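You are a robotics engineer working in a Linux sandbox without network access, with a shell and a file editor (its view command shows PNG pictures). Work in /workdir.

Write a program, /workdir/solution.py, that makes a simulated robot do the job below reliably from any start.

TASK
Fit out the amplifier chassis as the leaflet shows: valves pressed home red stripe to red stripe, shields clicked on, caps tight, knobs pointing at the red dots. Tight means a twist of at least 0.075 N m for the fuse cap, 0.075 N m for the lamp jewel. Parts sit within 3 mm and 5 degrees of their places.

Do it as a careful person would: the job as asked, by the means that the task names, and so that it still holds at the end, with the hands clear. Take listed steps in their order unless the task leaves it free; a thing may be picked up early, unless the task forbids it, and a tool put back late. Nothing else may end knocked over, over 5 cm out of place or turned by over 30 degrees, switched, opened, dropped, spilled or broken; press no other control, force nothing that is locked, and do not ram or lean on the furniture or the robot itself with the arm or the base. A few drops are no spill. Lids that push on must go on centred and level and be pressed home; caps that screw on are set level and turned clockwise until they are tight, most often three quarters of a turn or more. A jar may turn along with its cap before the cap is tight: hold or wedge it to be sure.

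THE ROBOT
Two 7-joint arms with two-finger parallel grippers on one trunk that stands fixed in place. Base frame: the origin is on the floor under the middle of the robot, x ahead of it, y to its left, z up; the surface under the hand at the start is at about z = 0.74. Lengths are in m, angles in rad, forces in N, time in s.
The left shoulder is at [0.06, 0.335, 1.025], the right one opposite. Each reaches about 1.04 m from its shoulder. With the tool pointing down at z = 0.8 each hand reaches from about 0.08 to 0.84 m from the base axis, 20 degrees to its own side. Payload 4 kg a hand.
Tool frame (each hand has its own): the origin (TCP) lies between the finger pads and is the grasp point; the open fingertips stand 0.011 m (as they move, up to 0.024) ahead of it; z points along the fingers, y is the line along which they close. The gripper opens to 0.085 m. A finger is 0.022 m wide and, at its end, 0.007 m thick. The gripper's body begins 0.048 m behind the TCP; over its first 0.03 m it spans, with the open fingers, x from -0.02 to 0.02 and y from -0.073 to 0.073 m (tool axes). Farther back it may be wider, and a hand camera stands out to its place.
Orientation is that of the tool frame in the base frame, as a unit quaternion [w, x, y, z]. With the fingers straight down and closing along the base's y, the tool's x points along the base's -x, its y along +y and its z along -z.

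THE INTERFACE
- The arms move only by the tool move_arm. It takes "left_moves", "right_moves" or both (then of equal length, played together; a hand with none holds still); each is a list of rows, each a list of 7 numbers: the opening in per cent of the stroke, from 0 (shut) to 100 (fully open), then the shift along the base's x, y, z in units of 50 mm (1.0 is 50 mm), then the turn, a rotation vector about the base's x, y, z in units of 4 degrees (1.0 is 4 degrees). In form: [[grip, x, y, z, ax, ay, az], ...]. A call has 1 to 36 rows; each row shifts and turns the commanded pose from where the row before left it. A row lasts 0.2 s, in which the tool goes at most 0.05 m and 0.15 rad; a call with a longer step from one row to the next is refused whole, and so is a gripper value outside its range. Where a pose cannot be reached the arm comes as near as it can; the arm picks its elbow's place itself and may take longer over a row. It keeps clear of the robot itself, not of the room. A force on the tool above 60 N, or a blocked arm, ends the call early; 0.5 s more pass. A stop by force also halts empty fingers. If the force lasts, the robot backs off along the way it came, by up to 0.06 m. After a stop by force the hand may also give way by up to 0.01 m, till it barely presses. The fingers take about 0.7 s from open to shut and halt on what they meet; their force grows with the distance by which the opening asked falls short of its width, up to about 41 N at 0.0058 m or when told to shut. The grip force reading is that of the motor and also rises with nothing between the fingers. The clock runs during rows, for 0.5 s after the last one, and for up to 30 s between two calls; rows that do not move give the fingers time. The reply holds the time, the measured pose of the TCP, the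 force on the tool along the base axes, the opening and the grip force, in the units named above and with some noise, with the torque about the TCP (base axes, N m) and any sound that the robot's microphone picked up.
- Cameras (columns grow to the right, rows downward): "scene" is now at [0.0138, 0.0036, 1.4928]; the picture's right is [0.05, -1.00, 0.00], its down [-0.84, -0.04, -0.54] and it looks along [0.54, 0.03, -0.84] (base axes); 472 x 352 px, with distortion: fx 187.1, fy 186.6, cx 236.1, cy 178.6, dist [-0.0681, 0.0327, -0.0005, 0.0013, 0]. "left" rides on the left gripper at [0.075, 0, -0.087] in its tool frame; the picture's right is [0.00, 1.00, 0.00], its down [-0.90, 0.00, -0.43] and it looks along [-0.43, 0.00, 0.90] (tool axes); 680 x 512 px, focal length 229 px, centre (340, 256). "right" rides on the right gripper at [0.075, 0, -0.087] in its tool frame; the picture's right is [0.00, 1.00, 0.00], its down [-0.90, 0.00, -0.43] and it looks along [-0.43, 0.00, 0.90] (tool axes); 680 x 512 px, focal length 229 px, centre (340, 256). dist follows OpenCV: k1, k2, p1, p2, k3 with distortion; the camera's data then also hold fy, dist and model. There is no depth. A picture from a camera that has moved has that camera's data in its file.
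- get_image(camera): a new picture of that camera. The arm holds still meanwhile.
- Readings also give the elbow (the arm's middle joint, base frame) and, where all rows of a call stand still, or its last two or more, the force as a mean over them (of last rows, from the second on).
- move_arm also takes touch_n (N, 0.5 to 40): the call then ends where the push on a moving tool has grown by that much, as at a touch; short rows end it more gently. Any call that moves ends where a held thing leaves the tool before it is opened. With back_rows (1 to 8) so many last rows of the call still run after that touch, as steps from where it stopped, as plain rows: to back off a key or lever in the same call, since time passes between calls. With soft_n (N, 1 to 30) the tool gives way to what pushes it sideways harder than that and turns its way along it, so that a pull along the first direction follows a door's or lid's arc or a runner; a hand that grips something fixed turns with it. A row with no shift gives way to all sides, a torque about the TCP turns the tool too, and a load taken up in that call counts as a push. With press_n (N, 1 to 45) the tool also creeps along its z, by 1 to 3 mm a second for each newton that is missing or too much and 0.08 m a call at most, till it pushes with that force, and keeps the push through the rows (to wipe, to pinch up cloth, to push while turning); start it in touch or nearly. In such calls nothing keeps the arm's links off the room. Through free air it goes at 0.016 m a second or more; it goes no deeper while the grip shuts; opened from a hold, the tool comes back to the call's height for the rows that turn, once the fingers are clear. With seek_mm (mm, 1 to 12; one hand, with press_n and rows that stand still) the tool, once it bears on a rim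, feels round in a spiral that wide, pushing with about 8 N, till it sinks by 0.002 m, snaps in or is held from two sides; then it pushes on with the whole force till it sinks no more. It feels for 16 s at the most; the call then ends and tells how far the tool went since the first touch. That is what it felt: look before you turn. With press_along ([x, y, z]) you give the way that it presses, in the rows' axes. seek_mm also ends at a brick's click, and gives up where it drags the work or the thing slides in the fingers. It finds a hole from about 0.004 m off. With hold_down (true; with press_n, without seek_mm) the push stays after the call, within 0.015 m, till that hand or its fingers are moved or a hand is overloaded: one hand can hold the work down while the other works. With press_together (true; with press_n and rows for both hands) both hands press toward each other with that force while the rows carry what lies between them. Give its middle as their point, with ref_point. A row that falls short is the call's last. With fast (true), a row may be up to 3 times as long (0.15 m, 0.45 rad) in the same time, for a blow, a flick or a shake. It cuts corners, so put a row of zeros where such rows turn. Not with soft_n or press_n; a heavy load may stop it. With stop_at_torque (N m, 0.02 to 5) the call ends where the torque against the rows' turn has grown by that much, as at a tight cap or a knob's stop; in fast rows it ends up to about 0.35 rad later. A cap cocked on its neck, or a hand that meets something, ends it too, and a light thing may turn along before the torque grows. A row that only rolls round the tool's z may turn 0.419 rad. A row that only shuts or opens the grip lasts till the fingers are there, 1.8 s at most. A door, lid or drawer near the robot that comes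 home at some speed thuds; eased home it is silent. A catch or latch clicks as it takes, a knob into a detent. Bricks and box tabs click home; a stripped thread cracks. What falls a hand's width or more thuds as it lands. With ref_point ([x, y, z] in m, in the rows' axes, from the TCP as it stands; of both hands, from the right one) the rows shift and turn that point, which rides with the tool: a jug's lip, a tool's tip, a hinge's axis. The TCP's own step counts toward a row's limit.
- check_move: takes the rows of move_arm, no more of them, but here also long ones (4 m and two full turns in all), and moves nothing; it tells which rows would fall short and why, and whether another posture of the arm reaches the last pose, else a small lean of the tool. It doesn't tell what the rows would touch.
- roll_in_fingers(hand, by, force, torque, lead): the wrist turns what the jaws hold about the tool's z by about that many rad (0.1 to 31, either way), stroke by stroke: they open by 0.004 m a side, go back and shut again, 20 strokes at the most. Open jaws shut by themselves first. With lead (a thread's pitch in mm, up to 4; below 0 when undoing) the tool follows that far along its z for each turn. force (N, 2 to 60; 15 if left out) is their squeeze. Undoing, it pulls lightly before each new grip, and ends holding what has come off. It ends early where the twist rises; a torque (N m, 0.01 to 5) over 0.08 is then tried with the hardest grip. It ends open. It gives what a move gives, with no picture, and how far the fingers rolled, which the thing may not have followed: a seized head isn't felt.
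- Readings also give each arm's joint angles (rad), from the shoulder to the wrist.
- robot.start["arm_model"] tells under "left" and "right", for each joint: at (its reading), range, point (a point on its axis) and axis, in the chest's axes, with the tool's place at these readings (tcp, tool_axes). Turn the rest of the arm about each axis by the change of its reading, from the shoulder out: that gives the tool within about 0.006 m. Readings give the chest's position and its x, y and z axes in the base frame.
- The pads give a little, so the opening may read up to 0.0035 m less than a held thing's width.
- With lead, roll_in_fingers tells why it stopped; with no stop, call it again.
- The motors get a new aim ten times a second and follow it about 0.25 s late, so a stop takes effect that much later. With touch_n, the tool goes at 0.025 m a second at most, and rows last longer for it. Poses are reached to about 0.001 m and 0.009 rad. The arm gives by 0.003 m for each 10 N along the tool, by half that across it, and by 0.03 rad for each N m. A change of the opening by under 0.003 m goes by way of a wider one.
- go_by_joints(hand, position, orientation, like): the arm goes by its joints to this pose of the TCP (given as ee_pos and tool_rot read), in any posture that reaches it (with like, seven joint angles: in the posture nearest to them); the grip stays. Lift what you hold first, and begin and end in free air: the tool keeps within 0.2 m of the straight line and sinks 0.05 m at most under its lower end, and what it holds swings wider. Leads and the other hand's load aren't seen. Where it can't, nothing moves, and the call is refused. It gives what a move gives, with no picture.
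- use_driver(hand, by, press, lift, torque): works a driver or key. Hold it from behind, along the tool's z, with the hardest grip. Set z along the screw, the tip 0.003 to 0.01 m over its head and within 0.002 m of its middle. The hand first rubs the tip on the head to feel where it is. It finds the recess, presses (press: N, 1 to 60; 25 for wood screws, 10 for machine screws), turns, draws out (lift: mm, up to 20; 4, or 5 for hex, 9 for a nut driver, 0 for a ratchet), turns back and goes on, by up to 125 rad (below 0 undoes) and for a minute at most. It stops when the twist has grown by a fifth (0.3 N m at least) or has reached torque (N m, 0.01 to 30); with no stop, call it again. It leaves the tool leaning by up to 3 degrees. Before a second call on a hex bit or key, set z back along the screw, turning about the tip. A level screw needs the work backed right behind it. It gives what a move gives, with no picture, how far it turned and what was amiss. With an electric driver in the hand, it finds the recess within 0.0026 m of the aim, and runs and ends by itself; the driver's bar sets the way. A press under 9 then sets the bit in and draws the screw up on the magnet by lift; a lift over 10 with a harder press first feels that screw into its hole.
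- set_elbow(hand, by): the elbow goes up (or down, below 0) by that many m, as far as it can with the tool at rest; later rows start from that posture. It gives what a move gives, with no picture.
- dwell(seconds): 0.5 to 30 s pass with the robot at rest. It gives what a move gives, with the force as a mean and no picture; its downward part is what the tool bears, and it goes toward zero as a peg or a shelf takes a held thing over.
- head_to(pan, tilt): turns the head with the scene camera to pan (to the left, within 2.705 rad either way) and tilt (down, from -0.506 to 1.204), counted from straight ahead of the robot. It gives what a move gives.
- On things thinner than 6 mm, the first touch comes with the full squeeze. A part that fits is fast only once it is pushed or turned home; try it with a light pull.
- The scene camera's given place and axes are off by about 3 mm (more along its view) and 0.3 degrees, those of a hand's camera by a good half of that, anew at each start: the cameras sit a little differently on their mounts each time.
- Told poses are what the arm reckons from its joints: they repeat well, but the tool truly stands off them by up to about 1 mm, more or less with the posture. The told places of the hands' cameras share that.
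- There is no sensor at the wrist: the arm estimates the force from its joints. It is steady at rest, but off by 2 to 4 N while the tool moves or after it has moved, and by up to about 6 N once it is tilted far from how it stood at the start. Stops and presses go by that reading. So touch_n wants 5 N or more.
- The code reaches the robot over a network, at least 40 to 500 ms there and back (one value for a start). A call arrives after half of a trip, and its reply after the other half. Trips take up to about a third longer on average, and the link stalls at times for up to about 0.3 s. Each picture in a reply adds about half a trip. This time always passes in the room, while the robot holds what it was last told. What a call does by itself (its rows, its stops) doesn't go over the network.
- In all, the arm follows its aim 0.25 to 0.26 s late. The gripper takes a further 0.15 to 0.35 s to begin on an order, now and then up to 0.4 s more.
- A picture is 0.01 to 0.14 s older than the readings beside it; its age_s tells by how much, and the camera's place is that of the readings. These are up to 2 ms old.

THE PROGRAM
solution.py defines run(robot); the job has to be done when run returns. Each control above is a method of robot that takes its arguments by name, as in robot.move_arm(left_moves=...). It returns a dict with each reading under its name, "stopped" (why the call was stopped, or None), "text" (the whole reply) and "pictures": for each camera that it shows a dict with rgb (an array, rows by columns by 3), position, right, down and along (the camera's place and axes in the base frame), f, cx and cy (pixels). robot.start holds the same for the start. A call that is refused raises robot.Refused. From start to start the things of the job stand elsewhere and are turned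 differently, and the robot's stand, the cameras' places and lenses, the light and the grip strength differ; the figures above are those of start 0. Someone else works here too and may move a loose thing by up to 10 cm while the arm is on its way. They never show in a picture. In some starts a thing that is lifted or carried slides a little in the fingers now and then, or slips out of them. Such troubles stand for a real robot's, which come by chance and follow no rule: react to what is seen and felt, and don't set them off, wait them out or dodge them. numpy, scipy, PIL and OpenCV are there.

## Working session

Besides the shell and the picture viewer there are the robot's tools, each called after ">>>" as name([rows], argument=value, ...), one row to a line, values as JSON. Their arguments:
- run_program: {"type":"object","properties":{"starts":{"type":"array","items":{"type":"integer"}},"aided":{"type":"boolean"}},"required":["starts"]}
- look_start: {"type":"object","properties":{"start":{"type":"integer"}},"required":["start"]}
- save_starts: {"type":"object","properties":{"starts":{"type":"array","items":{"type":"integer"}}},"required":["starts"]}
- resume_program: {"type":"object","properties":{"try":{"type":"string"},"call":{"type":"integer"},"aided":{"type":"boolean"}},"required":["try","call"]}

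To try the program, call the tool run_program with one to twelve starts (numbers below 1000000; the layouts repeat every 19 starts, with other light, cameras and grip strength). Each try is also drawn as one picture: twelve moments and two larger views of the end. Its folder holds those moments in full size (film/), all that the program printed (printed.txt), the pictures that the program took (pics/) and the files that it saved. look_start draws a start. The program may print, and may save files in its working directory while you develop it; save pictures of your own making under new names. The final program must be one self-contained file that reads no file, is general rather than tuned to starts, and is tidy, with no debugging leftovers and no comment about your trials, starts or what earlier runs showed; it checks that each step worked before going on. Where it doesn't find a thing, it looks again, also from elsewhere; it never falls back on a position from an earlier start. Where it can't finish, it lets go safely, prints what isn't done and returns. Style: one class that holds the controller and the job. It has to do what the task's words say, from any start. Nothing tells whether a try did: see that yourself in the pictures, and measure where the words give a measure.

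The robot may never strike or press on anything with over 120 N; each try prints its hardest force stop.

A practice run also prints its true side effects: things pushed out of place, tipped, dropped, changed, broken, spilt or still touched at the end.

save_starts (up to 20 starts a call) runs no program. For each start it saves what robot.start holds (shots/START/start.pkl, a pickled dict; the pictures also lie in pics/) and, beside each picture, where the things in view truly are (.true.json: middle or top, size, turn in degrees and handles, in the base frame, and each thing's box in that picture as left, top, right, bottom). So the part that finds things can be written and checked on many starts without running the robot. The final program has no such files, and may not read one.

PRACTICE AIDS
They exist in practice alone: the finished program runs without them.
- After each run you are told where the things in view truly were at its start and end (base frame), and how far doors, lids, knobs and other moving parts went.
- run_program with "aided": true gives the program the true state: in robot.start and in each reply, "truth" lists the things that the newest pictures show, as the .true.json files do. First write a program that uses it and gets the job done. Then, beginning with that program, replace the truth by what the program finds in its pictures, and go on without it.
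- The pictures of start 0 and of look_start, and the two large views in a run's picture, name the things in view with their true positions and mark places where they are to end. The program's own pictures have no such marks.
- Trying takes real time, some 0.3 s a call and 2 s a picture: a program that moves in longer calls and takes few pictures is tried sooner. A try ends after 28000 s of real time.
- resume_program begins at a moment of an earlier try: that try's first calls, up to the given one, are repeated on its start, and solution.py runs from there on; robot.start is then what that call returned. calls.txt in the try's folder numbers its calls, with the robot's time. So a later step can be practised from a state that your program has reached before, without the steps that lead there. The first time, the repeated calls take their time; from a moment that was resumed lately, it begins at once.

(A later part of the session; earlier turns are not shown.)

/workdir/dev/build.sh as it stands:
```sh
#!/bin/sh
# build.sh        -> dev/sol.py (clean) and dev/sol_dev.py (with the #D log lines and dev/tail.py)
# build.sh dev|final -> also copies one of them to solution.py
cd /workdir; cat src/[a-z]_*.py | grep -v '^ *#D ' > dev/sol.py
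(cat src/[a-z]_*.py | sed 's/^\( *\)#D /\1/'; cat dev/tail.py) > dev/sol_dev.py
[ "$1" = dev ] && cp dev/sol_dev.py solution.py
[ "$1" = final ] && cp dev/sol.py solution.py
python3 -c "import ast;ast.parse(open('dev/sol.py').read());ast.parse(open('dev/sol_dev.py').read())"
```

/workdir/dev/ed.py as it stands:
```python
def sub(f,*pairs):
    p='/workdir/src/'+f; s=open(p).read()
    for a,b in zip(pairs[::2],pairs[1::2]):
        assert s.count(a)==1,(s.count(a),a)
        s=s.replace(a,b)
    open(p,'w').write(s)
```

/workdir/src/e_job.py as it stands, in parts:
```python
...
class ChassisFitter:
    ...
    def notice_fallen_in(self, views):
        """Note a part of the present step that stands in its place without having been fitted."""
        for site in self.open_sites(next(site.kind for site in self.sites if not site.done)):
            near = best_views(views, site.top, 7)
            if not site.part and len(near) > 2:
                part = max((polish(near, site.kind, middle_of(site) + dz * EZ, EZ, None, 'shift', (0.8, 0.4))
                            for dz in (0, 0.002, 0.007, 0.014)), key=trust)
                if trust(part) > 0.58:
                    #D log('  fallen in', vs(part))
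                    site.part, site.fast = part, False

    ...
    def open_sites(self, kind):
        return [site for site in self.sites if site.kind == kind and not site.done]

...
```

```bash
cd /workdir; sed -n 520,965p src/e_job.py
```

```text
                    continue
                cost += grip.cost + self.chance.uniform(0, 0.7 * self.doubts_about(part) + 1e-6, len(cost))
                marks = None if part.mark is None else part.mark @ axes
                for sequel in self.plan_sequels(hand, grip, marks, things, spots, bound - cost.min(), tried, blind):
                    total = cost + sequel.cost
                    if total.min() < bound:
                        bound, k = total.min(), total.argmin()
                        best = Record(cost=bound, hand=hand, part=part, grip=grip, pos=pos[k], axes=axes[k], way=sequel.way)
        return best

    def plan_push(self, part):
        """The hand, first stance and last stance of shut fingers that push a part toward more room; or None."""
        things, middle = self.scenery(part), middle_of(part)
        level = lowest(part.kind, part.top, part.axis) + 0.002
        for shift in shifts_to_room(part, things, self.origin[0] - 0.18):
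            way = unit(shift)
            turns = [(0, 0, 0, *lean, bearing(way) + yaw) for lean in PUSH_LEANS for yaw in range(0, 360, 90)]
            spots = [(along * length_of(part.kind) * part.axis + aside * np.cross(EZ, way), back + radius_of(part.kind))
                     for along, aside, back in product((-0.33, 0, 0.33), (-0.006, 0, 0.006), (0.012, 0.018))]
            axes = np.tile(poses_of(turns)[1], (len(spots), 1, 1))
            aside, back = (np.repeat(column, len(turns), 0) for column in zip(*spots))
            pos = middle + aside - np.outer(back, way) - reach_of_tips(0) * axes[:, :, 2]
            pos[:, 2] += level - fingertips(pos, axes, 0)[..., 2].min(1)
            poor = (glancing(part, pos, axes, shift) / 0.0025) ** 2 + 50 * abs(aside @ np.cross(EZ, way)) + abs(axes[:, :, 0] @ way)
            poor += 3 * self.clutter_at(fingertips(pos, axes, 0)) + self.chance.uniform(0, 0.5, len(poor))
            costs = {}
            for hand in SIDE:
                cost = self.pose_costs(hand, 0, pos, axes, things + [part], poor, 9)
                for share in (0.4, 0.8, 1.2):
                    cost = self.pose_costs(hand, 0, pos + share * shift, axes, things, cost, most=60)
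                costs[hand] = cost
            hand = min(SIDE, key=lambda h: costs[h].min())
            k = costs[hand].argmin()
            if costs[hand][k] < 14:
                return hand, stance(pos[k], axes[k]), stance(pos[k] + 1.2 * shift, axes[k])
        return None

    # ------------------------------------------------------------ handling

    def push_out(self, hand, first, last):
        """Push a part that is hemmed in to where the fingers can get round it."""
        #D log('push', hand, rel(first[:3]), first[3:], (last - first)[:3] * 1000)
        self.make_room(hand)
        self.set_opening(hand, 0)
        self.travel(hand, drawn_back(first))
        self.slide(hand, first, 0.005, touch_n=6)
        if self.is_at(hand, first, 0.004, 3):
            self.slide(hand, last, 0.003, touch_n=8)
            self.slide(hand, self.aim[hand] + 0.06 * (first - last))
        self.slide(hand, drawn_back(self.aim[hand]), 0.012)
        self.missing.append(self.aim[hand][:3])

    def clear_round(self, part):
        """Pick up the nearest part that hems this one in, to set it aside."""
        gaps = {k: gap_to(p, middle_of(part)) for k, p in enumerate(self.loose)
                if p is not part and p.kind in GRIP and trust(p) > 0.75}
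        for other in [self.loose[k] for k in sorted(gaps, key=gaps.get) if gaps[k] < 0.03 + length_of(part.kind) / 2]:
            plan = self.plan_grip(SIDE, [other], bound=22, tried=ASIDE)
            if plan:
                other, views = self.inspect(plan.hand, other)
                plan = self.plan_grip(SIDE, [other], bound=22, tried=ASIDE)
            if plan:
                self.doubts = []
                return self.take(plan, views)
        raise Mishap(f'no grip on the {part.kind}')

    def grasp(self, plan, views, solids):
        """Take a part as planned, after a last look from just in front of it."""
        #D log('grasp', plan.hand, 'slant', plan.grip.slant, plan.way, plan.cost, stance(plan.pos, plan.axes)[3:]); keep('grasp', plan=plan, **state())
        hand, part, kind = plan.hand, plan.part, plan.part.kind
        self.make_room(hand)
        self.set_opening(hand, open_width(plan.grip))
        self.travel(hand, drawn_back(stance(plan.pos, plan.axes)))
        view = self.snap(hand)
        glimpse = polish([view], kind, middle_of(part), part.axis, None, 'shift', (0.6,))
        if trust(glimpse) < 0.45 and solids and not self.doubts_about(part):
            self.doubts.append(middle_of(part))
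            raise Mishap(f'the {kind} seems to have been moved')
        views = views + [view, view]
        fresh = settle(views, part, solids) if solids else polish(views, kind, middle_of(part), part.axis, None, 'free', (1, 0.4))
        fresh.mark, _ = find_mark(views[:-1], fresh)
        #D log('  glimpse', trust(glimpse), vs(fresh))
        tilt = swing(part.axis, fresh.axis)
        goal = stance(middle_of(fresh) + tilt @ (plan.pos - middle_of(part)), tilt @ plan.axes)
        self.arrive(hand, drawn_back(goal, STANDOFF - 0.01))
        self.slide(hand, goal, 0.005, touch_n=8)
        if self.is_at(hand, goal, 0.0025 if self.read['stopped'] and plan.grip.slant > 60 else 0.004, 3):
            if self.read['stopped']:
                self.slide(hand, drawn_back(self.aim[hand], 0.001))
            self.set_opening(hand, 0)
            #D log('  shut', self.width(hand) * 1000, self.read[hand + '_grasp_force'], 'off', (self.pose(hand)[0] - goal[:3]) * 1000, 'F', self.read[hand + '_ft_force'])
            if 0.65 * plan.grip.span < self.width(hand) < plan.grip.span + 0.003:
                self.held[hand] = Record(**vars(plan.grip) | in_fingers(fresh, *self.pose(hand)),
                                         width=self.width(hand), failed=[], gauged=False)
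                return
        #D log('  missed', 'off', (self.pose(hand)[0] - goal[:3]) * 1000, 'F', self.read[hand + '_ft_force'], self.read[hand + '_ft_torque'])
        self.note_miss(part)
        self.shunned += [(hand, goal), (hand, goal + [0, 0, 0, 0, 0, 180])]
        self.let_go(hand, plan.grip)
        raise Mishap(f'the fingers missed the {kind}')

    def let_go(self, hand, grip):
        self.held[hand] = None
        self.set_opening(hand, open_width(grip))
        self.slide(hand, drawn_back(self.aim[hand]), 0.012)

    def pick_up(self, kind):
        parts = [p for p in self.loose if p.kind == kind and self.doubts_about(p) < (3 if trust(p) > 0.75 else 1)]
        parts = sorted(parts, key=lambda p: 0.1 * self.doubts_about(p) - trust(p))[:len(self.open_sites(kind))]
        if not parts:
            self.doubts = []
            for hand in SIDE:
                self.survey(hand)
            self.surveys += 1
            return
        sure = [p for p in parts if trust(p) > 0.8] or parts[:1]
        plan = self.plan_grip(SIDE, [p for p in sure if self.is_astray(p)] or sure, blind=True)
        part, views = self.inspect(plan.hand, plan.part) if plan else self.inspect(nearer_hand(sure[0].top), sure[0])
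        plan = self.plan_grip(SIDE, [part])
        push = self.plan_push(part) if self.wants_push(part, plan) else None
        if not plan and not push:
            plan = self.plan_grip(SIDE, [part], holds=pinches)
        if plan and not push:
            return self.take(plan, views)
        #D keep('nogrip', part=part, **state())
        self.note_miss(part)
        if push:
            self.push_out(*push)
        else:
            self.clear_round(part)

    def wants_push(self, part, plan):
        """Whether to push the part before gripping it. Where one means keeps failing, the others get their turn."""
        misses = count_at(self.misses, part) % 3
        if not plan:
            return misses < 2
        gap = clearance(plan.hand, hand_balls(open_width(plan.grip)), plan.pos[None], plan.axes[None], self.scenery(part))
        return misses == (0 if is_lying(part) and gap[0] < 0.003 else 2)

    def note_miss(self, part):
        self.doubts.append(middle_of(part))
        self.misses.append(middle_of(part))

    def take(self, plan, views):
        self.grasp(plan, views, self.boxes)
        self.loose = [p for p in self.loose if p is not plan.part]
        self.slide(plan.hand, self.aim[plan.hand] + 0.03 * UP, 0.005, touch_n=15)

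    def bring_on(self, hand):
        """Take the held part one step nearer to its place."""
        held = self.held[hand]
        if held.failed and not held.gauged and is_long(held.kind) and not is_pinch(held):
            held.gauged = True
            self.travel(hand, min(self.offers(hand, (-45, -20)), key=lambda offer: offer[0])[1])
            self.gauge_load(hand, LEANS)
        self.make_room(hand)
        marks = None if held.mark is None else held.mark[None]
        plans = self.plan_sequels(hand, held, marks, self.scenery(), self.free_spots(None), tried=held.failed)
        plan = min(plans, key=lambda p: p.cost[0])
        if not np.isfinite(plan.cost[0]):
            raise Mishap(f'no way on with the {held.kind}')
        held.failed.append(plan.way)
        #D log('on', hand, plan.way, plan.cost[0], stance(plan.pos[0], plan.axes[0])[3:] if plan.way != 'pass' else ''); keep('on', plan=plan, **state())
        if plan.way == 'insert':
            self.insert(hand, plan.site, plan.axes[0])
        elif plan.way == 'pass':
            self.pass_on(hand)
        else:
            self.set_down(hand, stance(plan.pos[0], plan.axes[0]))

    def set_down(self, hand, goal):
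        held = self.held[hand]
        self.travel(hand, goal + 0.018 * UP)
        self.slide(hand, goal - 0.004 * UP, 0.003, touch_n=5)
        part = placed(held, *self.pose(hand))
        part.top[2] += BENCH_Z - lowest(part.kind, part.top, part.axis)
        self.loose.append(Record(kind=part.kind, top=part.top, axis=part.axis, mark=part.mark, score=CLEAR[part.kind]))
        #D log('  down', vs(self.loose[-1]), 'above', (self.pose(hand)[0][2] - goal[2]) * 1000)
        self.let_go(hand, held)

    def offers(self, giver, tilts):
        """Costs and stances at which the hand holds its part out, the top tilted toward the other hand by these angles."""
        held = self.held[giver]
        for z, tilt in product((0.11, 0.16), tilts):
            axis = turn(EX, SIDE[giver] * tilt) @ EZ
            middle = np.array([min(self.origin[0] - 0.13, 0.46), 0, BENCH_Z + z])
            pos, axes = tool_poses(held, middle + axis * length_of(held.kind) / 2, axis)
            cost = 3 * z + ramp(SIDE[giver] * axes[:, 1, 2], -0.3, 0.3)
            cost = self.pose_costs(giver, open_width(held), pos, axes, self.scenery(), cost)
            if np.isfinite(cost.min()):
                yield cost.min(), stance(pos[cost.argmin()], axes[cost.argmin()])

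    def plan_meeting(self, giver):
        """Where the giver should hold its part for the other hand to take it, and how that hand will."""
        held, best = self.held[giver], None
        for cost, goal in sorted(self.offers(giver, (-45, -20, 0, 20, 45, 70, 90)), key=lambda offer: offer[0]):
            hand = [placed(b, *pose_of(goal)) for b in hand_boxes(open_width(held))]
            plan = self.plan_grip([OTHER[giver]], [placed(held, *pose_of(goal))], hand, (best[0] if best else 14) - cost, blind=True)
            if plan:
                best = cost + plan.cost, goal, plan
        if not best:
            raise Mishap(f'the {held.kind} cannot be passed on')
        return best[1:]

    def gauge_load(self, hand, leans):
        """See with the other hand's camera how the held part has slid or pivoted; returns the part and those views."""
        held, (pos, axes) = self.held[hand], self.pose(hand)
        thought = placed(held, pos, axes)
        views = self.look_at(OTHER[hand], thought, 3, leans)
        part = refit(views, thought, None, [axes[:, 1]], 24)
        part.mark, _ = find_mark(views, part)
        #D log('  in air', self.aim[hand][3:], vs(part), 'moved', (part.top - thought.top) * 1000, 'by', angle(part.axis, thought.axis))
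        if trust(part) > 0.65 and angle(part.axis, thought.axis) < 45:
            if part.mark is None and thought.mark is not None:
                part.mark = swing(thought.axis, part.axis) @ thought.mark
            vars(held).update(in_fingers(part, pos, axes))
        return part, views

    def pass_on(self, giver):
        taker, held = OTHER[giver], self.held[giver]
        goal, plan = self.plan_meeting(giver)
        self.travel(giver, goal)
        lean = stance(plan.pos, plan.axes)[3:5]
        part, views = self.gauge_load(giver, [lean, lean / 2, (0, 0), lean / 2 + (0, 25), lean / 2 - (0, 25)])
        plan = self.plan_grip([taker], [part], self.other_hand(taker)) if trust(part) > 0.55 else None
        if not plan:
            raise Mishap(f'the {held.kind} cannot be taken over')
        self.grasp(plan, views, None)
        self.let_go(giver, held)

    def study_load(self, hand, view):
        """Note how the held part has turned in the fingers, if the view shows that well enough."""
        held, (pos, axes) = self.held[hand], self.pose(hand)
        part = placed(held, pos, axes)
        if part.mark is not None:
            mark, doubt = refine_mark([(view, part)], part.mark)
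            #D log('  load', vs(part), 'turned', wrap(bearing(mark) - bearing(part.mark)), 'sg', doubt)
            if doubt < 2 and angle(mark, part.mark) > (0 if held.kind == 'knob' else 5):
                held.mark = axes.T @ mark

    def seat_stance(self, hand, site, axes):
        """The tool's stance, turned about as these axes are, at which the held part sits in its place."""
        held = self.held[hand]
        axes = swing(axes @ held.axis, EZ) @ axes
        if site.mark is not None and held.mark is not None:
            axes = turn(EZ, bearing(site.mark) - bearing(axes @ held.mark)) @ axes
        return stance(site.top - axes @ held.top, axes)

    def insert(self, hand, site, axes):
        """Bring the held part over its place, high enough to allow for a slide in the fingers, and fit it."""
        self.travel(hand, self.seat_stance(hand, site, axes) + (site.way + 0.02) * UP)
        view = self.snap(hand)
        self.study_load(hand, view)
        seat = self.seat_stance(hand, site, axes)
        misses = [seen - self.origin - self.axes @ place for place, seen in sight_landmarks(view, self.origin, self.axes, 0.004)]
        #D log('  hover', vs(placed(self.held[hand], *self.pose(hand))), 'marks', len(misses), np.median(misses, 0) * 1000 if misses else '')
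        if len(misses) > 1:
            seat[:2] += np.median(misses, 0)[:2]
        twists = (0, 7, -7) if site.kind in VALVES else (0, 0)
        for twist in twists[:1] if is_long(site.kind) and not self.held[hand].gauged else twists:
            goal = seat + [0, 0, 0, 0, 0, twist]
            self.arrive(hand, goal + (site.way + 0.017) * UP)
            if self.drive_home(hand, site, goal):
                return self.finish(hand, site)
            self.slide(hand, self.aim[hand] + (site.way + 0.004) * UP, 0.004, touch_n=30)
        raise Mishap(f'the {site.kind} did not go in')

    def drive_home(self, hand, site, seat):
        """Lower the held part into its place and press it; returns whether it snapped in or, if silent, went in."""
        def height():
            return self.pose(hand)[0][2] - seat[2]

        self.snapped = False
        self.slide(hand, seat - 0.004 * UP, 0.004, touch_n=6)
        #D log('  touch', (self.pose(hand)[0] - seat[:3]) * 1000, self.snapped, self.read[hand + '_ft_force'])
        if height() < -0.003 and not self.snapped:
            return False
        if height() < 0.009 and not self.snapped:
            self.press_home(hand, site, site.force)
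            #D log('  press', (self.pose(hand)[0] - seat[:3]) * 1000, self.snapped, self.read[hand + '_ft_force'])
        if not (height() < 0.004 if site.kind in SILENT else self.snapped):
            self.press(hand, site.force, seek_mm=3)
            #D log('  seek', (self.pose(hand)[0] - seat[:3]) * 1000, self.snapped, self.read[hand + '_ft_force'])
        return -0.003 < height() < 0.009 if site.kind in SILENT else self.snapped

    def press_home(self, hand, site, force):
        """Press the held part into its place, and set a valve upright again if that has pushed it aslant."""
        before = self.aim[hand][:2]
        self.press(hand, force)
        if self.snapped and site.kind in VALVES and np.linalg.norm(self.aim[hand][:2] - before) > 0.001:
            #D log('  upright', (self.aim[hand][:2] - before) * 1000)
            self.slide(hand, np.append(before, self.aim[hand][2:]))

    def roll(self, hand, site, by, **options):
        """Turn a cap between the fingers along its thread, and count how far it has been turned."""
        self.held[hand] = None
        self.take_in(hand, self.robot.roll_in_fingers(hand=hand, by=by, force=15, lead=float(np.sign(by)), **options), False)
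        self.opening[hand] = self.width(hand)
        site.turned += np.copysign(float(re.search(r'fingers rolled: (\S+)', self.read['text'])[1]), by)

    def screw_down(self, hand, site):
        """Turn the cap till the twist shows it tight. One that binds at once is cocked, not tight."""
        for _ in range(4):
            self.roll(hand, site, 14, torque=TIGHT)
            if 'rose to the torque' in self.read['text']:
                return site.turned > LEAST_TURN
        return False

    def finish(self, hand, site):
        """Tighten the part if it screws on, let go of it and see how it sits."""
        site.part = Record(kind=site.kind, top=site.top, axis=EZ, mark=site.mark)
        site.tries += 1
        held = self.held[hand]
        site.fast = self.screw_down(hand, site) if site.kind in SCREWED else site.kind == 'fuse' or self.snapped
        self.let_go(hand, held)
        self.check(site, [self.snap(hand)] + self.look_at(hand, site.part, 2))

    def check(self, site, views):
        """Measure the part at a site, and note whether it sits as it should."""
        kind, middle = site.kind, middle_of(site)
        part = polish(views, kind, middle, EZ, None, 'slide', (0.8, 0.4, 0.2))
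        other = max((polish(views, kind, middle + dz * EZ, EZ, None, 'free') for dz in (0.002, 0.007, 0.014)), key=trust)
        #D gain = trust(other) - trust(part)
        if trust(other) > trust(part) + (0.15 if site.fast else 0.05) and other.top[2] > site.top[2] - 0.003:
            part = other
        site.seated = np.linalg.norm(middle_of(part) - middle) < 0.0027 and angle(part.axis, EZ) < 4.5
        part.mark, doubt = find_mark(views, part)
        if site.seated and part.mark is not None and kind in VALVES[1:]:
            part.mark = match_stripes(views, site, part.mark)
        site.part, site.done = part, False
        #D log('check', vs(part), 'sg', doubt, 'off', (part.top - site.top) * 1000, 'other', gain, (middle_of(other) - middle) * 1000, angle(other.axis, EZ), site.fast); keep('check', site=site, **state())
        if trust(part) < 0.45:
            site.part = None
            self.missing.append(site.top)
            return
        patience = min(site.tries - 1, 3)
        aligned = site.mark is None or part.mark is not None and angle(part.mark, site.mark) + doubt < 2.2 + 0.7 * patience
        site.done = site.seated and aligned and (site.fast or patience == 3 and kind not in SCREWED)

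    def correct(self, site):
        """Take hold of a part that sits badly, and set it right in its place or lift it out for a new try."""
        plan = self.plan_grip(SIDE, [site.part])
        views = self.look_at(plan.hand if plan else nearer_hand(site.top), site.part, 3)
        self.check(site, views)
        if site.done or not site.part:
            return
        plan = self.plan_grip(SIDE, [site.part])
        if not plan:
            raise Mishap(f'no grip on the {site.kind}')
        self.snapped = site.fast
        self.grasp(plan, views, None)
        hand, near = plan.hand, np.linalg.norm(site.part.top - site.top) < 0.006
        if plan.way == 'insert' and near and site.kind not in SCREWED and (site.tries % 3 or site.seated and site.fast):
            seat = self.seat_stance(hand, site, plan.axes)
            self.slide(hand, np.concatenate([self.aim[hand][:3] if site.seated else [*seat[:2], self.aim[hand][2]], seat[3:]]))
            if not (site.seated and self.snapped):
                self.press_home(hand, site, site.force + 4)
            return self.finish(hand, site)
        if site.turned:
            held = self.held[hand]
            self.roll(hand, site, -min(site.turned, 13) - 2)
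            self.set_opening(hand, 0)
            self.held[hand], site.turned = held, 0
        site.part = None
        self.slide(hand, self.aim[hand] + (site.way + 0.012) * UP, 0.004, touch_n=35)

    # ------------------------------------------------------------ the steps

    def holder(self):
        return next((hand for hand in SIDE if self.held[hand]), None)

    def fit_all(self, kind):
        """Fill every site of this kind; returns whether that was achieved."""
        self.shunned = []
        for _ in range(36 + 6 * len(self.open_sites(kind))):
            misfits = [site for site in self.open_sites(kind) if site.part]
            try:
                for hand in SIDE:
                    self.straighten(hand)
                holder = self.holder()
                if holder and self.held[holder].kind == kind:
                    self.bring_on(holder)
                elif holder:
                    self.put_down(holder)
                elif self.missing:
                    self.search(self.missing.pop())
                elif misfits:
                    self.correct(misfits[0])
                elif self.open_sites(kind) and self.surveys < 5:
                    self.pick_up(kind)
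                else:
                    break
            except self.troubles as trouble:
                #D if not isinstance(trouble, Mishap): log(traceback.format_exc()); print0('CRASH')
                print(f'{kind}: {trouble}')
        return not self.open_sites(kind)

    def do_job(self):
        self.find_chassis()
        for hand in SIDE:
            self.calibrate_hand(hand)
            self.survey(hand)
        self.surveys = 1
        for kind, *_ in STEPS:
            if not self.fit_all(kind):
                return

    def put_down(self, hand):
        """Stand or lay the held part on a free spot of the bench."""
        plans = self.plan_sequels(hand, self.held[hand], None, self.scenery(), self.free_spots(None), tried=ASIDE)
        plan = min((p for p in plans if p.way in ('stand', 'lay')), key=lambda p: p.cost[0])
        if not np.isfinite(plan.cost[0]):
            raise Mishap(f'no place for the {self.held[hand].kind}')
        self.set_down(hand, stance(plan.pos[0], plan.axes[0]))

    def lower_and_release(self, hand):
        self.slide(hand, np.concatenate([self.aim[hand][:2], [BENCH_Z], self.aim[hand][3:]]), 0.005, touch_n=5)
        self.let_go(hand, self.held[hand])

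    def stand_clear(self):
        """Put down whatever is still held and take both hands away from the work."""
        for hand in sorted(SIDE, key=lambda h: bool(self.held[h])):
            for release in (self.put_down, self.put_down, self.put_down, self.lower_and_release, self.lower_and_release):
                try:
                    if self.held[hand]:
                        release(hand)
                    self.park(hand)
                    break
                except self.troubles as trouble:
                    #D if not isinstance(trouble, Mishap): log(traceback.format_exc()); print0('CRASH')
                    print(f'{hand} hand: {trouble}')

    def run(self):
        try:
            self.do_job()
        except Exception as trouble:
            #D if not isinstance(trouble, Mishap): log(traceback.format_exc()); print0('CRASH')
            print(f'stopped: {trouble}')
        if self.boxes:
            self.stand_clear()
        left = [kind for kind, *_ in STEPS if self.open_sites(kind) or not self.sites]
        print('not done: ' + ', '.join(left) if left else 'all parts are fitted')


def run(robot):
    ChassisFitter(robot).run()
```

```bash
cd /workdir/dev; export OMP_NUM_THREADS=1 OPENBLAS_NUM_THREADS=1; python3 - <<'E'
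from ed import sub
sub('e_job.py', """        for site in self.open_sites(next(site.kind for site in self.sites if not site.done)):
""", """        for site in self.open_sites(next((site.kind for site in self.sites if not site.done), None)):
""")
E
cd ..; sh dev/build.sh dev; cd dev; time timeout 560 python3 t7.py dry "range(19)" 2>&1 | cut -c1-260
```

```text
0 cpu 10 sim 652 
1 cpu 13 sim 733 small valve:[stand] | knob: r0 stand 2.8 (2s)[stand]
2 cpu 33 sim 778 bulb: r90 pass 5.3 (0s)[pass [45. 11.] 0 insert 2.8] | power valve: l20 insert 2.7 (1s) | rectifier: l90 pass 9.3 (1s)[pass [-45.  -0.] 0 insert 1.2]
3 cpu 23 sim 840 bulb: r90 lay 9.5 (1s)[lay] r90 pass 5.2 (0s)[pass [45. 11.] 0 insert 2.6] | jewel: l45 stand 4.2 (2s)[stand] | rectifier: r90 pass 3.8 (1s)[pass [45. 11.] 0 insert 1.5]
4 cpu 10 sim 670 
5 cpu 14 sim 757 power valve: l90 pass 4.2 (0s)[pass [-45.   0.] 0 insert 1.5] | rectifier: l90 pass 8.7 (1s)[pass [-45.  -0.] 0 insert 1.0]
6 cpu 10 sim 672 
7 cpu 20 sim 780 bulb: PUSH l90 pass 6.4 (0s)[pass [-45.  11.] 0 insert 2.4] | rectifier: l90 pass 3.9 (0s)[pass [-45.  11.] 0 insert 0.9]
8 cpu 16 sim 739 jewel: r20 stand 3.4 (1s)[stand] | small valve: r90 pass 4.6 (1s)[pass [45. 11.] 0 insert 1.2] | knob: r20 stand 3.6 (1s)[stand]
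9 cpu 10 sim 648 
10 cpu 14 sim 767 small valve: PUSH r90 pass 4.4 (1s)[pass [45. 11.] 0 insert 1.1]
11 cpu 11 sim 699 small valve: r45 stand 3.9 (1s)[stand] | knob: r0 insert 2.3 (0s)
12 cpu 15 sim 699 small valve: l20 insert 2.0 (3s) r20 insert 2.2 (2s) | shield: r20 insert 2.5 (1s) | knob: r20 insert 2.9 (1s)
13 cpu 19 sim 775 bulb: PUSH PUSH l90 pass 5.3 (0s)[pass [-45.  -0.] 0 insert 2.3] | small valve: l115 pass 4.7 (0s)[pass [-70.  -0.] 0 insert 1.3]
14 cpu 11 sim 698 rectifier: l20 insert 3.4 (1s)
15 cpu 9 sim 687 
16 cpu 12 sim 687 rectifier: l90 pass 4.1 (0s)[pass [-45.  11.] 0 insert 0.8]
17 cpu 14 sim 736 bulb: r0 insert 5.1 (1s) | small valve: l20 insert 2.1 (2s) | shield: r20 insert 2.5 (0s) | power valve: l20 insert 2.5 (0s) | rectifier: l20 insert 2.4 (0s)
18 cpu 11 sim 663 fuse: r20 insert 3.2 (0s) | shield: r20 insert 2.5 (1s) r20 insert 2.5 (0s) | power valve: l20 insert 2.2 (1s) l20 insert 2.4 (0s) | rectifier: l20 insert 2.8 (0s)
real	2m20.932s
user	4m32.578s
sys	0m4.189s
```

>>> run_program(starts=[227,208,212,236,238,247,218,501,507])

```text
start 227: the program ran to its end; ended at 1389 s after 842 calls; force stops 0; side effects: none; picture: runs/033_start227/film.png
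truly, at the start (base frame, m): fuse middle [0.57, 0.218, 0.76], turned -87.0 degrees; pilot bulb middle [0.55, -0.134, 0.753], turned 70.0 degrees; fuse cap middle [0.51, -0.226, 0.749], turned -95.0 degrees; lamp jewel middle [0.545, -0.166, 0.751], turned -179.0 degrees; small valve middle [0.689, 0.171, 0.782], turned -122.0 degrees; small valve middle [0.628, 0.221, 0.782], turned -27.0 degrees; small valve middle [0.631, 0.169, 0.782], turned -67.0 degrees; valve shield middle [0.834, -0.326, 0.773], turned -177.0 degrees; valve shield middle [0.782, -0.325, 0.773], turned 80.0 degrees; valve shield middle [0.738, -0.271, 0.773], turned 100.0 degrees; power valve middle [0.814, 0.277, 0.781], turned 23.0 degrees; power valve middle [0.747, 0.174, 0.787], turned -142.0 degrees; rectifier valve middle [0.686, 0.223, 0.794], turned -62.0 degrees; amplifier knob middle [0.649, -0.292, 0.748], turned -28.0 degrees; amplifier knob middle [0.729, -0.335, 0.748], turned 89.0 degrees; amplifier knob middle [0.613, -0.243, 0.748], turned -31.0 degrees
truly, at the end (base frame, m): fuse cap middle [0.607, -0.172, 0.823], turned 47.0 degrees; lamp jewel middle [0.607, -0.122, 0.818], turned -146.0 degrees; valve shield middle [0.665, 0.03, 0.83], turned -118.0 degrees; valve shield middle [0.665, 0.075, 0.83], turned 100.0 degrees; valve shield middle [0.665, -0.015, 0.83], turned -79.0 degrees; power valve middle [0.665, -0.068, 0.838], turned -89.0 degrees; power valve middle [0.666, -0.118, 0.838], turned -91.0 degrees; rectifier valve middle [0.666, -0.172, 0.845], turned -91.0 degrees; amplifier knob middle [0.607, 0.068, 0.807], turned -89.0 degrees; amplifier knob middle [0.607, -0.024, 0.807], turned -91.0 degrees; amplifier knob middle [0.607, 0.022, 0.807],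 turned -89.0 degrees; amplifier knob middle [0.607, -0.07, 0.807], turned -90.0 degrees; tuning button middle [0.527, -0.617, 0.744], turned -75.0 degrees; tuning button middle [0.526, -0.556, 0.744], turned -90.0 degrees; tuning button middle [0.527, -0.495, 0.744], turned -102.0 degrees; machine head middle [0.573, -0.678, 0.746], turned -82.0 degrees
all parts are fitted

start 208: the program ran to its end; ended at 1621 s after 785 calls; force stops 0; side effects: none; picture: runs/033_start208/film.png
truly, at the start (base frame, m): fuse middle [0.57, 0.218, 0.76], turned -88.0 degrees; pilot bulb middle [0.55, -0.134, 0.753], turned 70.0 degrees; fuse cap middle [0.51, -0.226, 0.749], turned -95.0 degrees; lamp jewel middle [0.545, -0.167, 0.751], turned -179.0 degrees; small valve middle [0.689, 0.171, 0.782], turned -123.0 degrees; small valve middle [0.629, 0.22, 0.782], turned -28.0 degrees; small valve middle [0.631, 0.168, 0.782], turned -68.0 degrees; valve shield middle [0.834, -0.326, 0.773], turned -177.0 degrees; valve shield middle [0.782, -0.325, 0.773], turned 80.0 degrees; valve shield middle [0.738, -0.272, 0.773], turned 100.0 degrees; power valve middle [0.814, 0.277, 0.781], turned 23.0 degrees; power valve middle [0.747, 0.173, 0.787], turned -143.0 degrees; rectifier valve middle [0.686, 0.223, 0.794], turned -63.0 degrees; amplifier knob middle [0.649, -0.292, 0.748], turned -28.0 degrees; amplifier knob middle [0.729, -0.336, 0.748], turned 89.0 degrees; amplifier knob middle [0.613, -0.244, 0.748], turned -31.0 degrees
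truly, at the end (base frame, m): fuse cap middle [0.606, -0.172, 0.823], turned 80.0 degrees; lamp jewel middle [0.607, -0.122, 0.818], turned -92.0 degrees; valve shield middle [0.665, 0.075, 0.83], turned -118.0 degrees; valve shield middle [0.665, 0.03, 0.83], turned -180.0 degrees; valve shield middle [0.665, -0.015, 0.83], turned -100.0 degrees; power valve middle [0.665, -0.068, 0.838], turned -89.0 degrees; power valve middle [0.665, -0.118, 0.838], turned -91.0 degrees; rectifier valve middle [0.665, -0.172, 0.845], turned -90.0 degrees; amplifier knob middle [0.607, -0.024, 0.807], turned -90.0 degrees; amplifier knob middle [0.607, -0.07, 0.807], turned -90.0 degrees; amplifier knob middle [0.607, 0.068, 0.807], turned -89.0 degrees; amplifier knob middle [0.607, 0.022, 0.807], turned -89.0 degrees; tuning button middle [0.527, -0.618, 0.744], turned -75.0 degrees; tuning button middle [0.526, -0.556, 0.744], turned -90.0 degrees; tuning button middle [0.527, -0.495, 0.744], turned -102.0 degrees; machine head middle [0.573, -0.678, 0.746], turned -82.0 degrees
all parts are fitted

start 212: the program ran to its end; ended at 1459 s after 884 calls; force stops 0; side effects: none; picture: runs/033_start212/film.png
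truly, at the start (base frame, m): fuse middle [0.339, 0.211, 0.76], turned -90.0 degrees; pilot bulb middle [0.327, 0.259, 0.745], turned -160.0 degrees; fuse cap middle [0.31, -0.181, 0.749], turned 154.0 degrees; lamp jewel middle [0.33, -0.026, 0.751], turned -141.0 degrees; small valve middle [0.456, 0.159, 0.782], turned -125.0 degrees; small valve middle [0.371, 0.246, 0.769], turned 110.0 degrees; small valve middle [0.398, 0.159, 0.782], turned -70.0 degrees; valve shield middle [0.513, -0.284, 0.773], turned -101.0 degrees; valve shield middle [0.572, -0.357, 0.773], turned -77.0 degrees; valve shield middle [0.559, -0.278, 0.773], turned -176.0 degrees; power valve middle [0.631, 0.235, 0.781], turned -94.0 degrees; power valve middle [0.514, 0.158, 0.787], turned -145.0 degrees; rectifier valve middle [0.425, 0.278, 0.758], turned 110.0 degrees; amplifier knob middle [0.418, -0.269, 0.748], turned -66.0 degrees; amplifier knob middle [0.467, -0.308, 0.748], turned 96.0 degrees; amplifier knob middle [0.368, -0.244, 0.748], turned -13.0 degrees
truly, at the end (base frame, m): fuse cap middle [0.407, -0.172, 0.823], turned 117.0 degrees; lamp jewel middle [0.407, -0.122, 0.818], turned -33.0 degrees; valve shield middle [0.465, 0.03, 0.83], turned 159.0 degrees; valve shield middle [0.465, -0.015, 0.83], turned -57.0 degrees; valve shield middle [0.465, 0.075, 0.83], turned 104.0 degrees; power valve middle [0.465, -0.068, 0.838], turned -91.0 degrees; power valve middle [0.465, -0.118, 0.838], turned -90.0 degrees; rectifier valve middle [0.464, -0.172, 0.845], turned -90.0 degrees; amplifier knob middle [0.407, -0.024, 0.807], turned -91.0 degrees; amplifier knob middle [0.407, -0.07, 0.807], turned -91.0 degrees; amplifier knob middle [0.407, 0.068, 0.807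], turned -90.0 degrees; amplifier knob middle [0.407, 0.022, 0.807], turned -89.0 degrees; tuning button middle [0.327, -0.617, 0.744], turned -75.0 degrees; machine head middle [0.373, -0.678, 0.746], turned -82.0 degrees; tuning button middle [0.326, -0.556, 0.744], turned -90.0 degrees; machine head middle [0.373, -0.749, 0.746], turned -100.0 degrees
all parts are fitted

start 236: the program ran to its end; ended at 1503 s after 925 calls; force stops 0; side effects: none; picture: runs/033_start236/film.png
truly, at the start (base frame, m): fuse middle [0.325, 0.216, 0.76], turned -90.0 degrees; pilot bulb middle [0.262, -0.056, 0.753], turned -112.0 degrees; fuse cap middle [0.269, -0.28, 0.749], turned -83.0 degrees; lamp jewel middle [0.236, -0.143, 0.751], turned 154.0 degrees; small valve middle [0.442, 0.164, 0.782], turned -125.0 degrees; small valve middle [0.309, 0.295, 0.751], turned -156.0 degrees; small valve middle [0.384, 0.164, 0.782], turned -70.0 degrees; valve shield middle [0.516, -0.259, 0.773], turned 171.0 degrees; valve shield middle [0.501, -0.319, 0.773], turned -57.0 degrees; valve shield middle [0.464, -0.263, 0.773], turned -95.0 degrees; power valve middle [0.624, 0.239, 0.781], turned 155.0 degrees; power valve middle [0.5, 0.164, 0.787], turned -145.0 degrees; rectifier valve middle [0.442, 0.216, 0.794], turned -65.0 degrees; amplifier knob middle [0.298, -0.161, 0.748], turned -78.0 degrees; amplifier knob middle [0.446, -0.329, 0.748], turned 49.0 degrees; amplifier knob middle [0.329, -0.251, 0.748], turned -90.0 degrees
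truly, at the end (base frame, m): fuse cap middle [0.357, -0.172, 0.823], turned -139.0 degrees; lamp jewel middle [0.357, -0.122, 0.818], turned 26.0 degrees; valve shield middle [0.415, 0.075, 0.83], turned -98.0 degrees; valve shield middle [0.415, -0.015, 0.83], turned 173.0 degrees; valve shield middle [0.415, 0.03, 0.83], turned 15.0 degrees; power valve middle [0.415, -0.068, 0.838], turned -90.0 degrees; power valve middle [0.415, -0.118, 0.838], turned -90.0 degrees; rectifier valve middle [0.416, -0.172, 0.845], turned -89.0 degrees; amplifier knob middle [0.357, 0.068, 0.807], turned -90.0 degrees; amplifier knob middle [0.357, -0.07, 0.807], turned -90.0 degrees; amplifier knob middle [0.357, -0.024, 0.807], turned -89.0 degrees; amplifier knob middle [0.357, 0.022, 0.807], turned -90.0 degrees; machine head middle [0.323, -0.678, 0.746], turned -82.0 degrees; tuning button middle [0.277, -0.617, 0.744], turned -75.0 degrees; pedalboard middle [0.491, 0.534, 0.779], turned -90.0 degrees; tuning button middle [0.276, -0.556, 0.744], turned -90.0 degrees
all parts are fitted

start 238: the program ran to its end; ended at 1557 s after 963 calls; force stops 0; side effects: none; picture: runs/033_start238/film.png
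truly, at the start (base frame, m): fuse middle [0.425, 0.266, 0.76], turned -90.0 degrees; pilot bulb middle [0.37, -0.126, 0.753], turned -5.0 degrees; fuse cap middle [0.405, -0.141, 0.749], turned 2.0 degrees; lamp jewel middle [0.344, 0.092, 0.751], turned 53.0 degrees; small valve middle [0.542, 0.214, 0.782], turned -125.0 degrees; small valve middle [0.45, 0.313, 0.769], turned 72.0 degrees; small valve middle [0.411, 0.136, 0.75], turned -4.0 degrees; valve shield middle [0.66, -0.237, 0.773], turned -91.0 degrees; valve shield middle [0.707, -0.26, 0.773], turned -81.0 degrees; valve shield middle [0.583, -0.222, 0.773], turned -103.0 degrees; power valve middle [0.606, 0.324, 0.781], turned 153.0 degrees; power valve middle [0.6, 0.214, 0.787], turned -145.0 degrees; rectifier valve middle [0.542, 0.266, 0.794], turned -65.0 degrees; amplifier knob middle [0.473, -0.23, 0.748], turned -121.0 degrees; amplifier knob middle [0.522, -0.306, 0.748], turned 138.0 degrees; amplifier knob middle [0.426, -0.25, 0.748], turned -118.0 degrees
truly, at the end (base frame, m): fuse cap middle [0.457, -0.122, 0.823], turned 10.0 degrees; lamp jewel middle [0.457, -0.072, 0.818], turned 156.0 degrees; small valve middle [0.515, 0.079, 0.83], turned -89.0 degrees; small valve middle [0.515, 0.124, 0.83], turned -91.0 degrees; small valve middle [0.515, 0.034, 0.831], turned -90.0 degrees; valve shield middle [0.515, 0.125, 0.83], turned 129.0 degrees; valve shield middle [0.515, 0.08, 0.83], turned 69.0 degrees; valve shield middle [0.515, 0.035, 0.83], turned 78.0 degrees; power valve middle [0.515, -0.018, 0.838], turned -91.0 degrees; power valve middle [0.515, -0.068, 0.838], turned -91.0 degrees; rectifier valve middle [0.515, -0.122, 0.845], turned -90.0 degrees; amplifier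 knob middle [0.457, -0.02, 0.807], turned -90.0 degrees; amplifier knob middle [0.457, 0.026, 0.807], turned -90.0 degrees; amplifier knob middle [0.457, 0.118, 0.807], turned -90.0 degrees; amplifier knob middle [0.457, 0.072, 0.807], turned -90.0 degrees; tuning button middle [0.377, -0.568, 0.744], turned -75.0 degrees
all parts are fitted

start 247: the program ran to its end; ended at 1345 s after 808 calls; force stops 0; side effects: none; picture: runs/033_start247/film.png
truly, at the start (base frame, m): fuse middle [0.36, 0.288, 0.76], turned -96.0 degrees; pilot bulb middle [0.331, 0.006, 0.753], turned -172.0 degrees; fuse cap middle [0.329, -0.244, 0.749], turned -155.0 degrees; lamp jewel middle [0.387, -0.133, 0.751], turned 12.0 degrees; small valve middle [0.471, 0.223, 0.782], turned -131.0 degrees; small valve middle [0.419, 0.281, 0.782], turned -36.0 degrees; small valve middle [0.413, 0.23, 0.782], turned -76.0 degrees; valve shield middle [0.728, -0.268, 0.773], turned -94.0 degrees; valve shield middle [0.617, -0.303, 0.773], turned 28.0 degrees; valve shield middle [0.612, -0.249, 0.773], turned 105.0 degrees; power valve middle [0.65, 0.306, 0.781], turned -165.0 degrees; power valve middle [0.528, 0.217, 0.787], turned -151.0 degrees; rectifier valve middle [0.476, 0.275, 0.794], turned -71.0 degrees; amplifier knob middle [0.489, -0.204, 0.748], turned -55.0 degrees; amplifier knob middle [0.534, -0.195, 0.748], turned -132.0 degrees; amplifier knob middle [0.422, -0.249, 0.748], turned -169.0 degrees
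truly, at the end (base frame, m): fuse cap middle [0.457, -0.122, 0.823], turned 22.0 degrees; lamp jewel middle [0.457, -0.072, 0.818], turned 35.0 degrees; valve shield middle [0.515, 0.125, 0.83], turned 157.0 degrees; valve shield middle [0.515, 0.08, 0.83], turned 166.0 degrees; valve shield middle [0.515, 0.035, 0.83], turned 14.0 degrees; power valve middle [0.515, -0.068, 0.838], turned -89.0 degrees; power valve middle [0.515, -0.018, 0.838], turned -91.0 degrees; rectifier valve middle [0.515, -0.122, 0.845], turned -90.0 degrees; amplifier knob middle [0.457, 0.026, 0.807], turned -89.0 degrees; amplifier knob middle [0.457, -0.02, 0.807], turned -89.0 degrees; amplifier knob middle [0.457, 0.072, 0.807], turned -91.0 degrees; amplifier knob middle [0.457, 0.118, 0.807], turned -90.0 degrees; tuning button middle [0.377, -0.568, 0.744], turned -75.0 degrees; machine head middle [0.423, -0.628, 0.746], turned -82.0 degrees; machine head middle [0.423, -0.699, 0.746], turned -100.0 degrees; tuning button middle [0.376, -0.506, 0.744], turned -90.0 degrees
all parts are fitted

start 218: the program ran to its end; ended at 1378 s after 770 calls; force stops 0; side effects: none; picture: runs/033_start218/film.png
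truly, at the start (base frame, m): fuse middle [0.388, 0.293, 0.76], turned -97.0 degrees; pilot bulb middle [0.329, 0.013, 0.753], turned -54.0 degrees; fuse cap middle [0.337, -0.081, 0.749], turned 1.0 degrees; lamp jewel middle [0.369, -0.312, 0.751], turned -39.0 degrees; small valve middle [0.498, 0.227, 0.782], turned -132.0 degrees; small valve middle [0.447, 0.286, 0.782], turned -37.0 degrees; small valve middle [0.435, 0.2, 0.769], turned -18.0 degrees; valve shield middle [0.61, -0.212, 0.773], turned -90.0 degrees; valve shield middle [0.769, -0.286, 0.773], turned -120.0 degrees; valve shield middle [0.558, -0.225, 0.773], turned -93.0 degrees; power valve middle [0.694, 0.276, 0.781], turned -116.0 degrees; power valve middle [0.556, 0.22, 0.787], turned -152.0 degrees; rectifier valve middle [0.504, 0.279, 0.794], turned -72.0 degrees; amplifier knob middle [0.384, -0.098, 0.748], turned -56.0 degrees; amplifier knob middle [0.495, -0.308, 0.748], turned 7.0 degrees; amplifier knob middle [0.33, -0.151, 0.748], turned -19.0 degrees
truly, at the end (base frame, m): fuse cap middle [0.457, -0.122, 0.823], turned -113.0 degrees; lamp jewel middle [0.457, -0.072, 0.818], turned 18.0 degrees; valve shield middle [0.515, 0.08, 0.83], turned 121.0 degrees; valve shield middle [0.515, 0.125, 0.83], turned -40.0 degrees; valve shield middle [0.515, 0.035, 0.83], turned 38.0 degrees; power valve middle [0.515, -0.018, 0.838], turned -91.0 degrees; power valve middle [0.515, -0.068, 0.838], turned -91.0 degrees; rectifier valve middle [0.515, -0.122, 0.845], turned -91.0 degrees; amplifier knob middle [0.457, 0.118, 0.807], turned -90.0 degrees; amplifier knob middle [0.457, -0.02, 0.807], turned -90.0 degrees; amplifier knob middle [0.457, 0.072, 0.807], turned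 -90.0 degrees; amplifier knob middle [0.457, 0.026, 0.807], turned -90.0 degrees; tuning button middle [0.377, -0.568, 0.744], turned -75.0 degrees; machine head middle [0.423, -0.628, 0.746], turned -82.0 degrees; machine head middle [0.423, -0.699, 0.746], turned -100.0 degrees; tuning button middle [0.376, -0.506, 0.744], turned -90.0 degrees
all parts are fitted

start 501: the program ran to its end; ended at 1925 s after 1059 calls; force stops 0; side effects: none; picture: runs/033_start501/film.png
truly, at the start (base frame, m): fuse middle [0.34, 0.26, 0.76], turned -92.0 degrees; pilot bulb middle [0.539, 0.338, 0.745], turned 97.0 degrees; fuse cap middle [0.287, -0.153, 0.749], turned 112.0 degrees; lamp jewel middle [0.65, -0.3, 0.751], turned -8.0 degrees; small valve middle [0.455, 0.204, 0.782], turned -127.0 degrees; small valve middle [0.399, 0.258, 0.782], turned -32.0 degrees; small valve middle [0.397, 0.206, 0.782], turned -72.0 degrees; valve shield middle [0.554, -0.205, 0.773], turned -96.0 degrees; valve shield middle [0.525, -0.288, 0.773], turned 108.0 degrees; valve shield middle [0.508, -0.19, 0.773], turned -92.0 degrees; power valve middle [0.665, 0.295, 0.781], turned -53.0 degrees; power valve middle [0.513, 0.202, 0.787], turned -147.0 degrees; rectifier valve middle [0.479, 0.325, 0.757], turned 113.0 degrees; amplifier knob middle [0.325, -0.083, 0.748], turned -67.0 degrees; amplifier knob middle [0.476, -0.254, 0.748], turned -18.0 degrees; amplifier knob middle [0.383, -0.206, 0.748], turned -75.0 degrees
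truly, at the end (base frame, m): fuse cap middle [0.407, -0.122, 0.823], turned -48.0 degrees; lamp jewel middle [0.407, -0.072, 0.818], turned 54.0 degrees; valve shield middle [0.465, 0.08, 0.83], turned 5.0 degrees; valve shield middle [0.465, 0.035, 0.83], turned -162.0 degrees; valve shield middle [0.465, 0.125, 0.83], turned -132.0 degrees; power valve middle [0.466, -0.068, 0.838], turned -90.0 degrees; power valve middle [0.466, -0.018, 0.838], turned -90.0 degrees; rectifier valve middle [0.466, -0.122, 0.845], turned -91.0 degrees; amplifier knob middle [0.407, 0.118, 0.807], turned -89.0 degrees; amplifier knob middle [0.407, -0.02, 0.807], turned -91.0 degrees; amplifier knob middle [0.407, 0.072, 0.807], turned -90.0 degrees; amplifier knob middle [0.407, 0.026, 0.807], turned -89.0 degrees; machine head middle [0.373, -0.628, 0.746], turned -82.0 degrees; tuning button middle [0.327, -0.567, 0.744], turned -75.0 degrees; machine head middle [0.373, -0.699, 0.746], turned -100.0 degrees; tuning button middle [0.326, -0.506, 0.744], turned -90.0 degrees
all parts are fitted

start 507: the program ran to its end; ended at 1960 s after 1093 calls; force stops 0; side effects: none; picture: runs/033_start507/film.png
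truly, at the start (base frame, m): fuse middle [0.379, 0.263, 0.76], turned -89.0 degrees; pilot bulb middle [0.509, 0.311, 0.745], turned 100.0 degrees; fuse cap middle [0.395, -0.149, 0.749], turned -39.0 degrees; lamp jewel middle [0.373, -0.079, 0.751], turned 160.0 degrees; small valve middle [0.497, 0.213, 0.782], turned -124.0 degrees; small valve middle [0.504, 0.339, 0.75], turned -125.0 degrees; small valve middle [0.439, 0.212, 0.782], turned -69.0 degrees; valve shield middle [0.639, -0.246, 0.773], turned -86.0 degrees; valve shield middle [0.572, -0.259, 0.773], turned -43.0 degrees; valve shield middle [0.553, -0.195, 0.773], turned 88.0 degrees; power valve middle [0.685, 0.27, 0.781], turned 99.0 degrees; power valve middle [0.555, 0.215, 0.787], turned -144.0 degrees; rectifier valve middle [0.496, 0.265, 0.794], turned -64.0 degrees; amplifier knob middle [0.399, -0.204, 0.748], turned -99.0 degrees; amplifier knob middle [0.411, -0.253, 0.748], turned -139.0 degrees; amplifier knob middle [0.485, -0.22, 0.748], turned -46.0 degrees
truly, at the end (base frame, m): fuse cap middle [0.457, -0.123, 0.823], turned 133.0 degrees; lamp jewel middle [0.457, -0.073, 0.818], turned -65.0 degrees; small valve middle [0.515, 0.034, 0.83], turned -91.0 degrees; valve shield middle [0.515, 0.125, 0.83], turned 154.0 degrees; valve shield middle [0.515, 0.08, 0.83], turned 80.0 degrees; valve shield middle [0.515, 0.035, 0.83], turned 148.0 degrees; power valve middle [0.515, -0.018, 0.838], turned -89.0 degrees; power valve middle [0.515, -0.068, 0.838], turned -91.0 degrees; rectifier valve middle [0.516, -0.122, 0.845], turned -90.0 degrees; amplifier knob middle [0.457, 0.025, 0.807], turned -90.0 degrees; amplifier knob middle [0.457, 0.071, 0.807], turned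 -90.0 degrees; amplifier knob middle [0.457, -0.021, 0.807], turned -91.0 degrees; amplifier knob middle [0.457, 0.117, 0.807], turned -90.0 degrees; tuning button middle [0.377, -0.568, 0.744], turned -75.0 degrees; machine head middle [0.423, -0.628, 0.746], turned -82.0 degrees; machine head middle [0.423, -0.699, 0.746], turned -100.0 degrees
all parts are fitted
```

```bash
cd /workdir; ls runs | tail -10; grep -E '!!|SLIP|noway|short |REFUSED|push|missed|Trace|FAULT|fallen' runs/033_*/log.txt | grep -vE 'fitted|  check' | cut -c10-170; for d in runs/033_*; do echo $d; tail -3 $d/log.txt | cut -c1-400; done
```

```text
032_start9
033_start208
033_start212
033_start218
033_start227
033_start236
033_start238
033_start247
033_start501
033_start507
start208/log.txt:12#8   noway left [-20  -1  90] [0. 0. 0.] -> [-18 -70  90] [0. 0. 0.] route [69.9  0. ]
start208/log.txt:12#10   noway left [-20  -1  90] [0. 0. 0.] -> [-20  -1  90] [25.  0.  0.] route [ 0.1 25. ]
start208/log.txt:300#176 !! fuse: the fuse seems to have been moved
start227/log.txt:7#7   noway left [-20   0  90] [0. 0. 0.] -> [-20 -70  90] [0. 0. 0.] route [69.8  0.1]
start227/log.txt:7#9   noway left [-20   0  90] [0. 0. 0.] -> [-20   0  90] [25.  0.  0.] route [ 0.6 25. ]
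start236/log.txt:816#446 !! small valve: the small valve did not go in
start236/log.txt:1310#793 !! knob: the knob is not there
start238/log.txt:719#429 push left [-87 180 -28] [-17.5  -0.  -43.5] [-49.6 -52.2   0. ]
start238/log.txt:794#471 push left [-87 180 -28] [-17.5  -0.  -43. ] [-49.1 -52.7   0. ]
start501/log.txt:219#139 push left [ 82 345 -30] [30.   0.   3.6] [  3.  -47.9   0. ]
start501/log.txt:327#196 push left [ 34 298 -31] [ 0.   0.  82.6] [71.4 -9.3  0. ]
start501/log.txt:1593#854 !! knob: the knob is not there
start507/log.txt:205#138 push left [-28 318 -28] [-0.  17.5 66.9] [22.1 -9.4  0. ]
start507/log.txt:268#176 !! bulb: the bulb is not plain to see
start507/log.txt:583#345 !! jewel: the jewel is not there
runs/033_start208
1614#783 check knob@[-58 118  11] tilt 0 tr 0.77 mark 0.6 sg 0.44 off [0.  0.2 0. ] other 0.00 [-0.1  0.1  0.1] 0.48 True
1621#785 !! all parts are fitted
1621#785 END cpu 80.85 real 1251.06 MB 250
runs/033_start212
1453#882 check knob@[-59  26  11] tilt 0 tr 0.77 mark -1.2 sg 0.45 off [-0.6 -0.4  0. ] other 0.05 [-0.7 -0.7  0.5] 3.22 True
1459#884 !! all parts are fitted
1459#884 END cpu 86.03 real 1213.73 MB 272
runs/033_start218
1373#768 check knob@[-59  26  11] tilt 0 tr 0.73 mark -0.1 sg 0.51 off [-0.6 -0.4  0. ] other 0.01 [-0.6 -0.7 -0. ] 0.95 True
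1378#770 !! all parts are fitted
1378#770 END cpu 72.06 real 1084.30 MB 270
runs/033_start227
1389#842   unwound right [-0.956, 0.365, -0.229, 1.676, 0.087, 1.115, 2.445]
1389#842 !! all parts are fitted
1389#842 END cpu 74.75 real 1196.86 MB 265
runs/033_start236
1497#923 check knob@[-58  72  11] tilt 0 tr 0.77 mark 0.0 sg 0.56 off [0. 0. 0.] other 0.01 [-0.3  0.3 -0.3] 1.91 True
1503#925 !! all parts are fitted
1503#925 END cpu 93.80 real 1313.36 MB 270
runs/033_start238
1557#963   unwound right [-0.953, 0.36, -0.227, 1.682, 0.091, 1.108, 2.447]
1557#963 !! all parts are fitted
1557#963 END cpu 95.58 real 1320.98 MB 268
runs/033_start247
1338#806 check knob@[-59 -21  11] tilt 0 tr 0.79 mark 1.0 sg 0.48 off [-0.6 -0.8  0. ] other 0.03 [-0.5 -0.7  0.5] 0.24 True
1345#808 !! all parts are fitted
1345#808 END cpu 72.23 real 1178.04 MB 267
runs/033_start501
1925#1059   unwound right [-0.956, 0.36, -0.229, 1.682, 0.087, 1.108, 2.45]
1925#1059 !! all parts are fitted
1925#1059 END cpu 124.31 real 1559.82 MB 266
runs/033_start507
1954#1091 check knob@[-58 -21  11] tilt 0 tr 0.59 mark -0.8 sg 0.57 off [ 0.  -0.6  0. ] other 0.04 [-0.1 -1.1  0.6] 4.05 True
1960#1093 !! all parts are fitted
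1960#1093 END cpu 120.15 real 1583.29 MB 266
```

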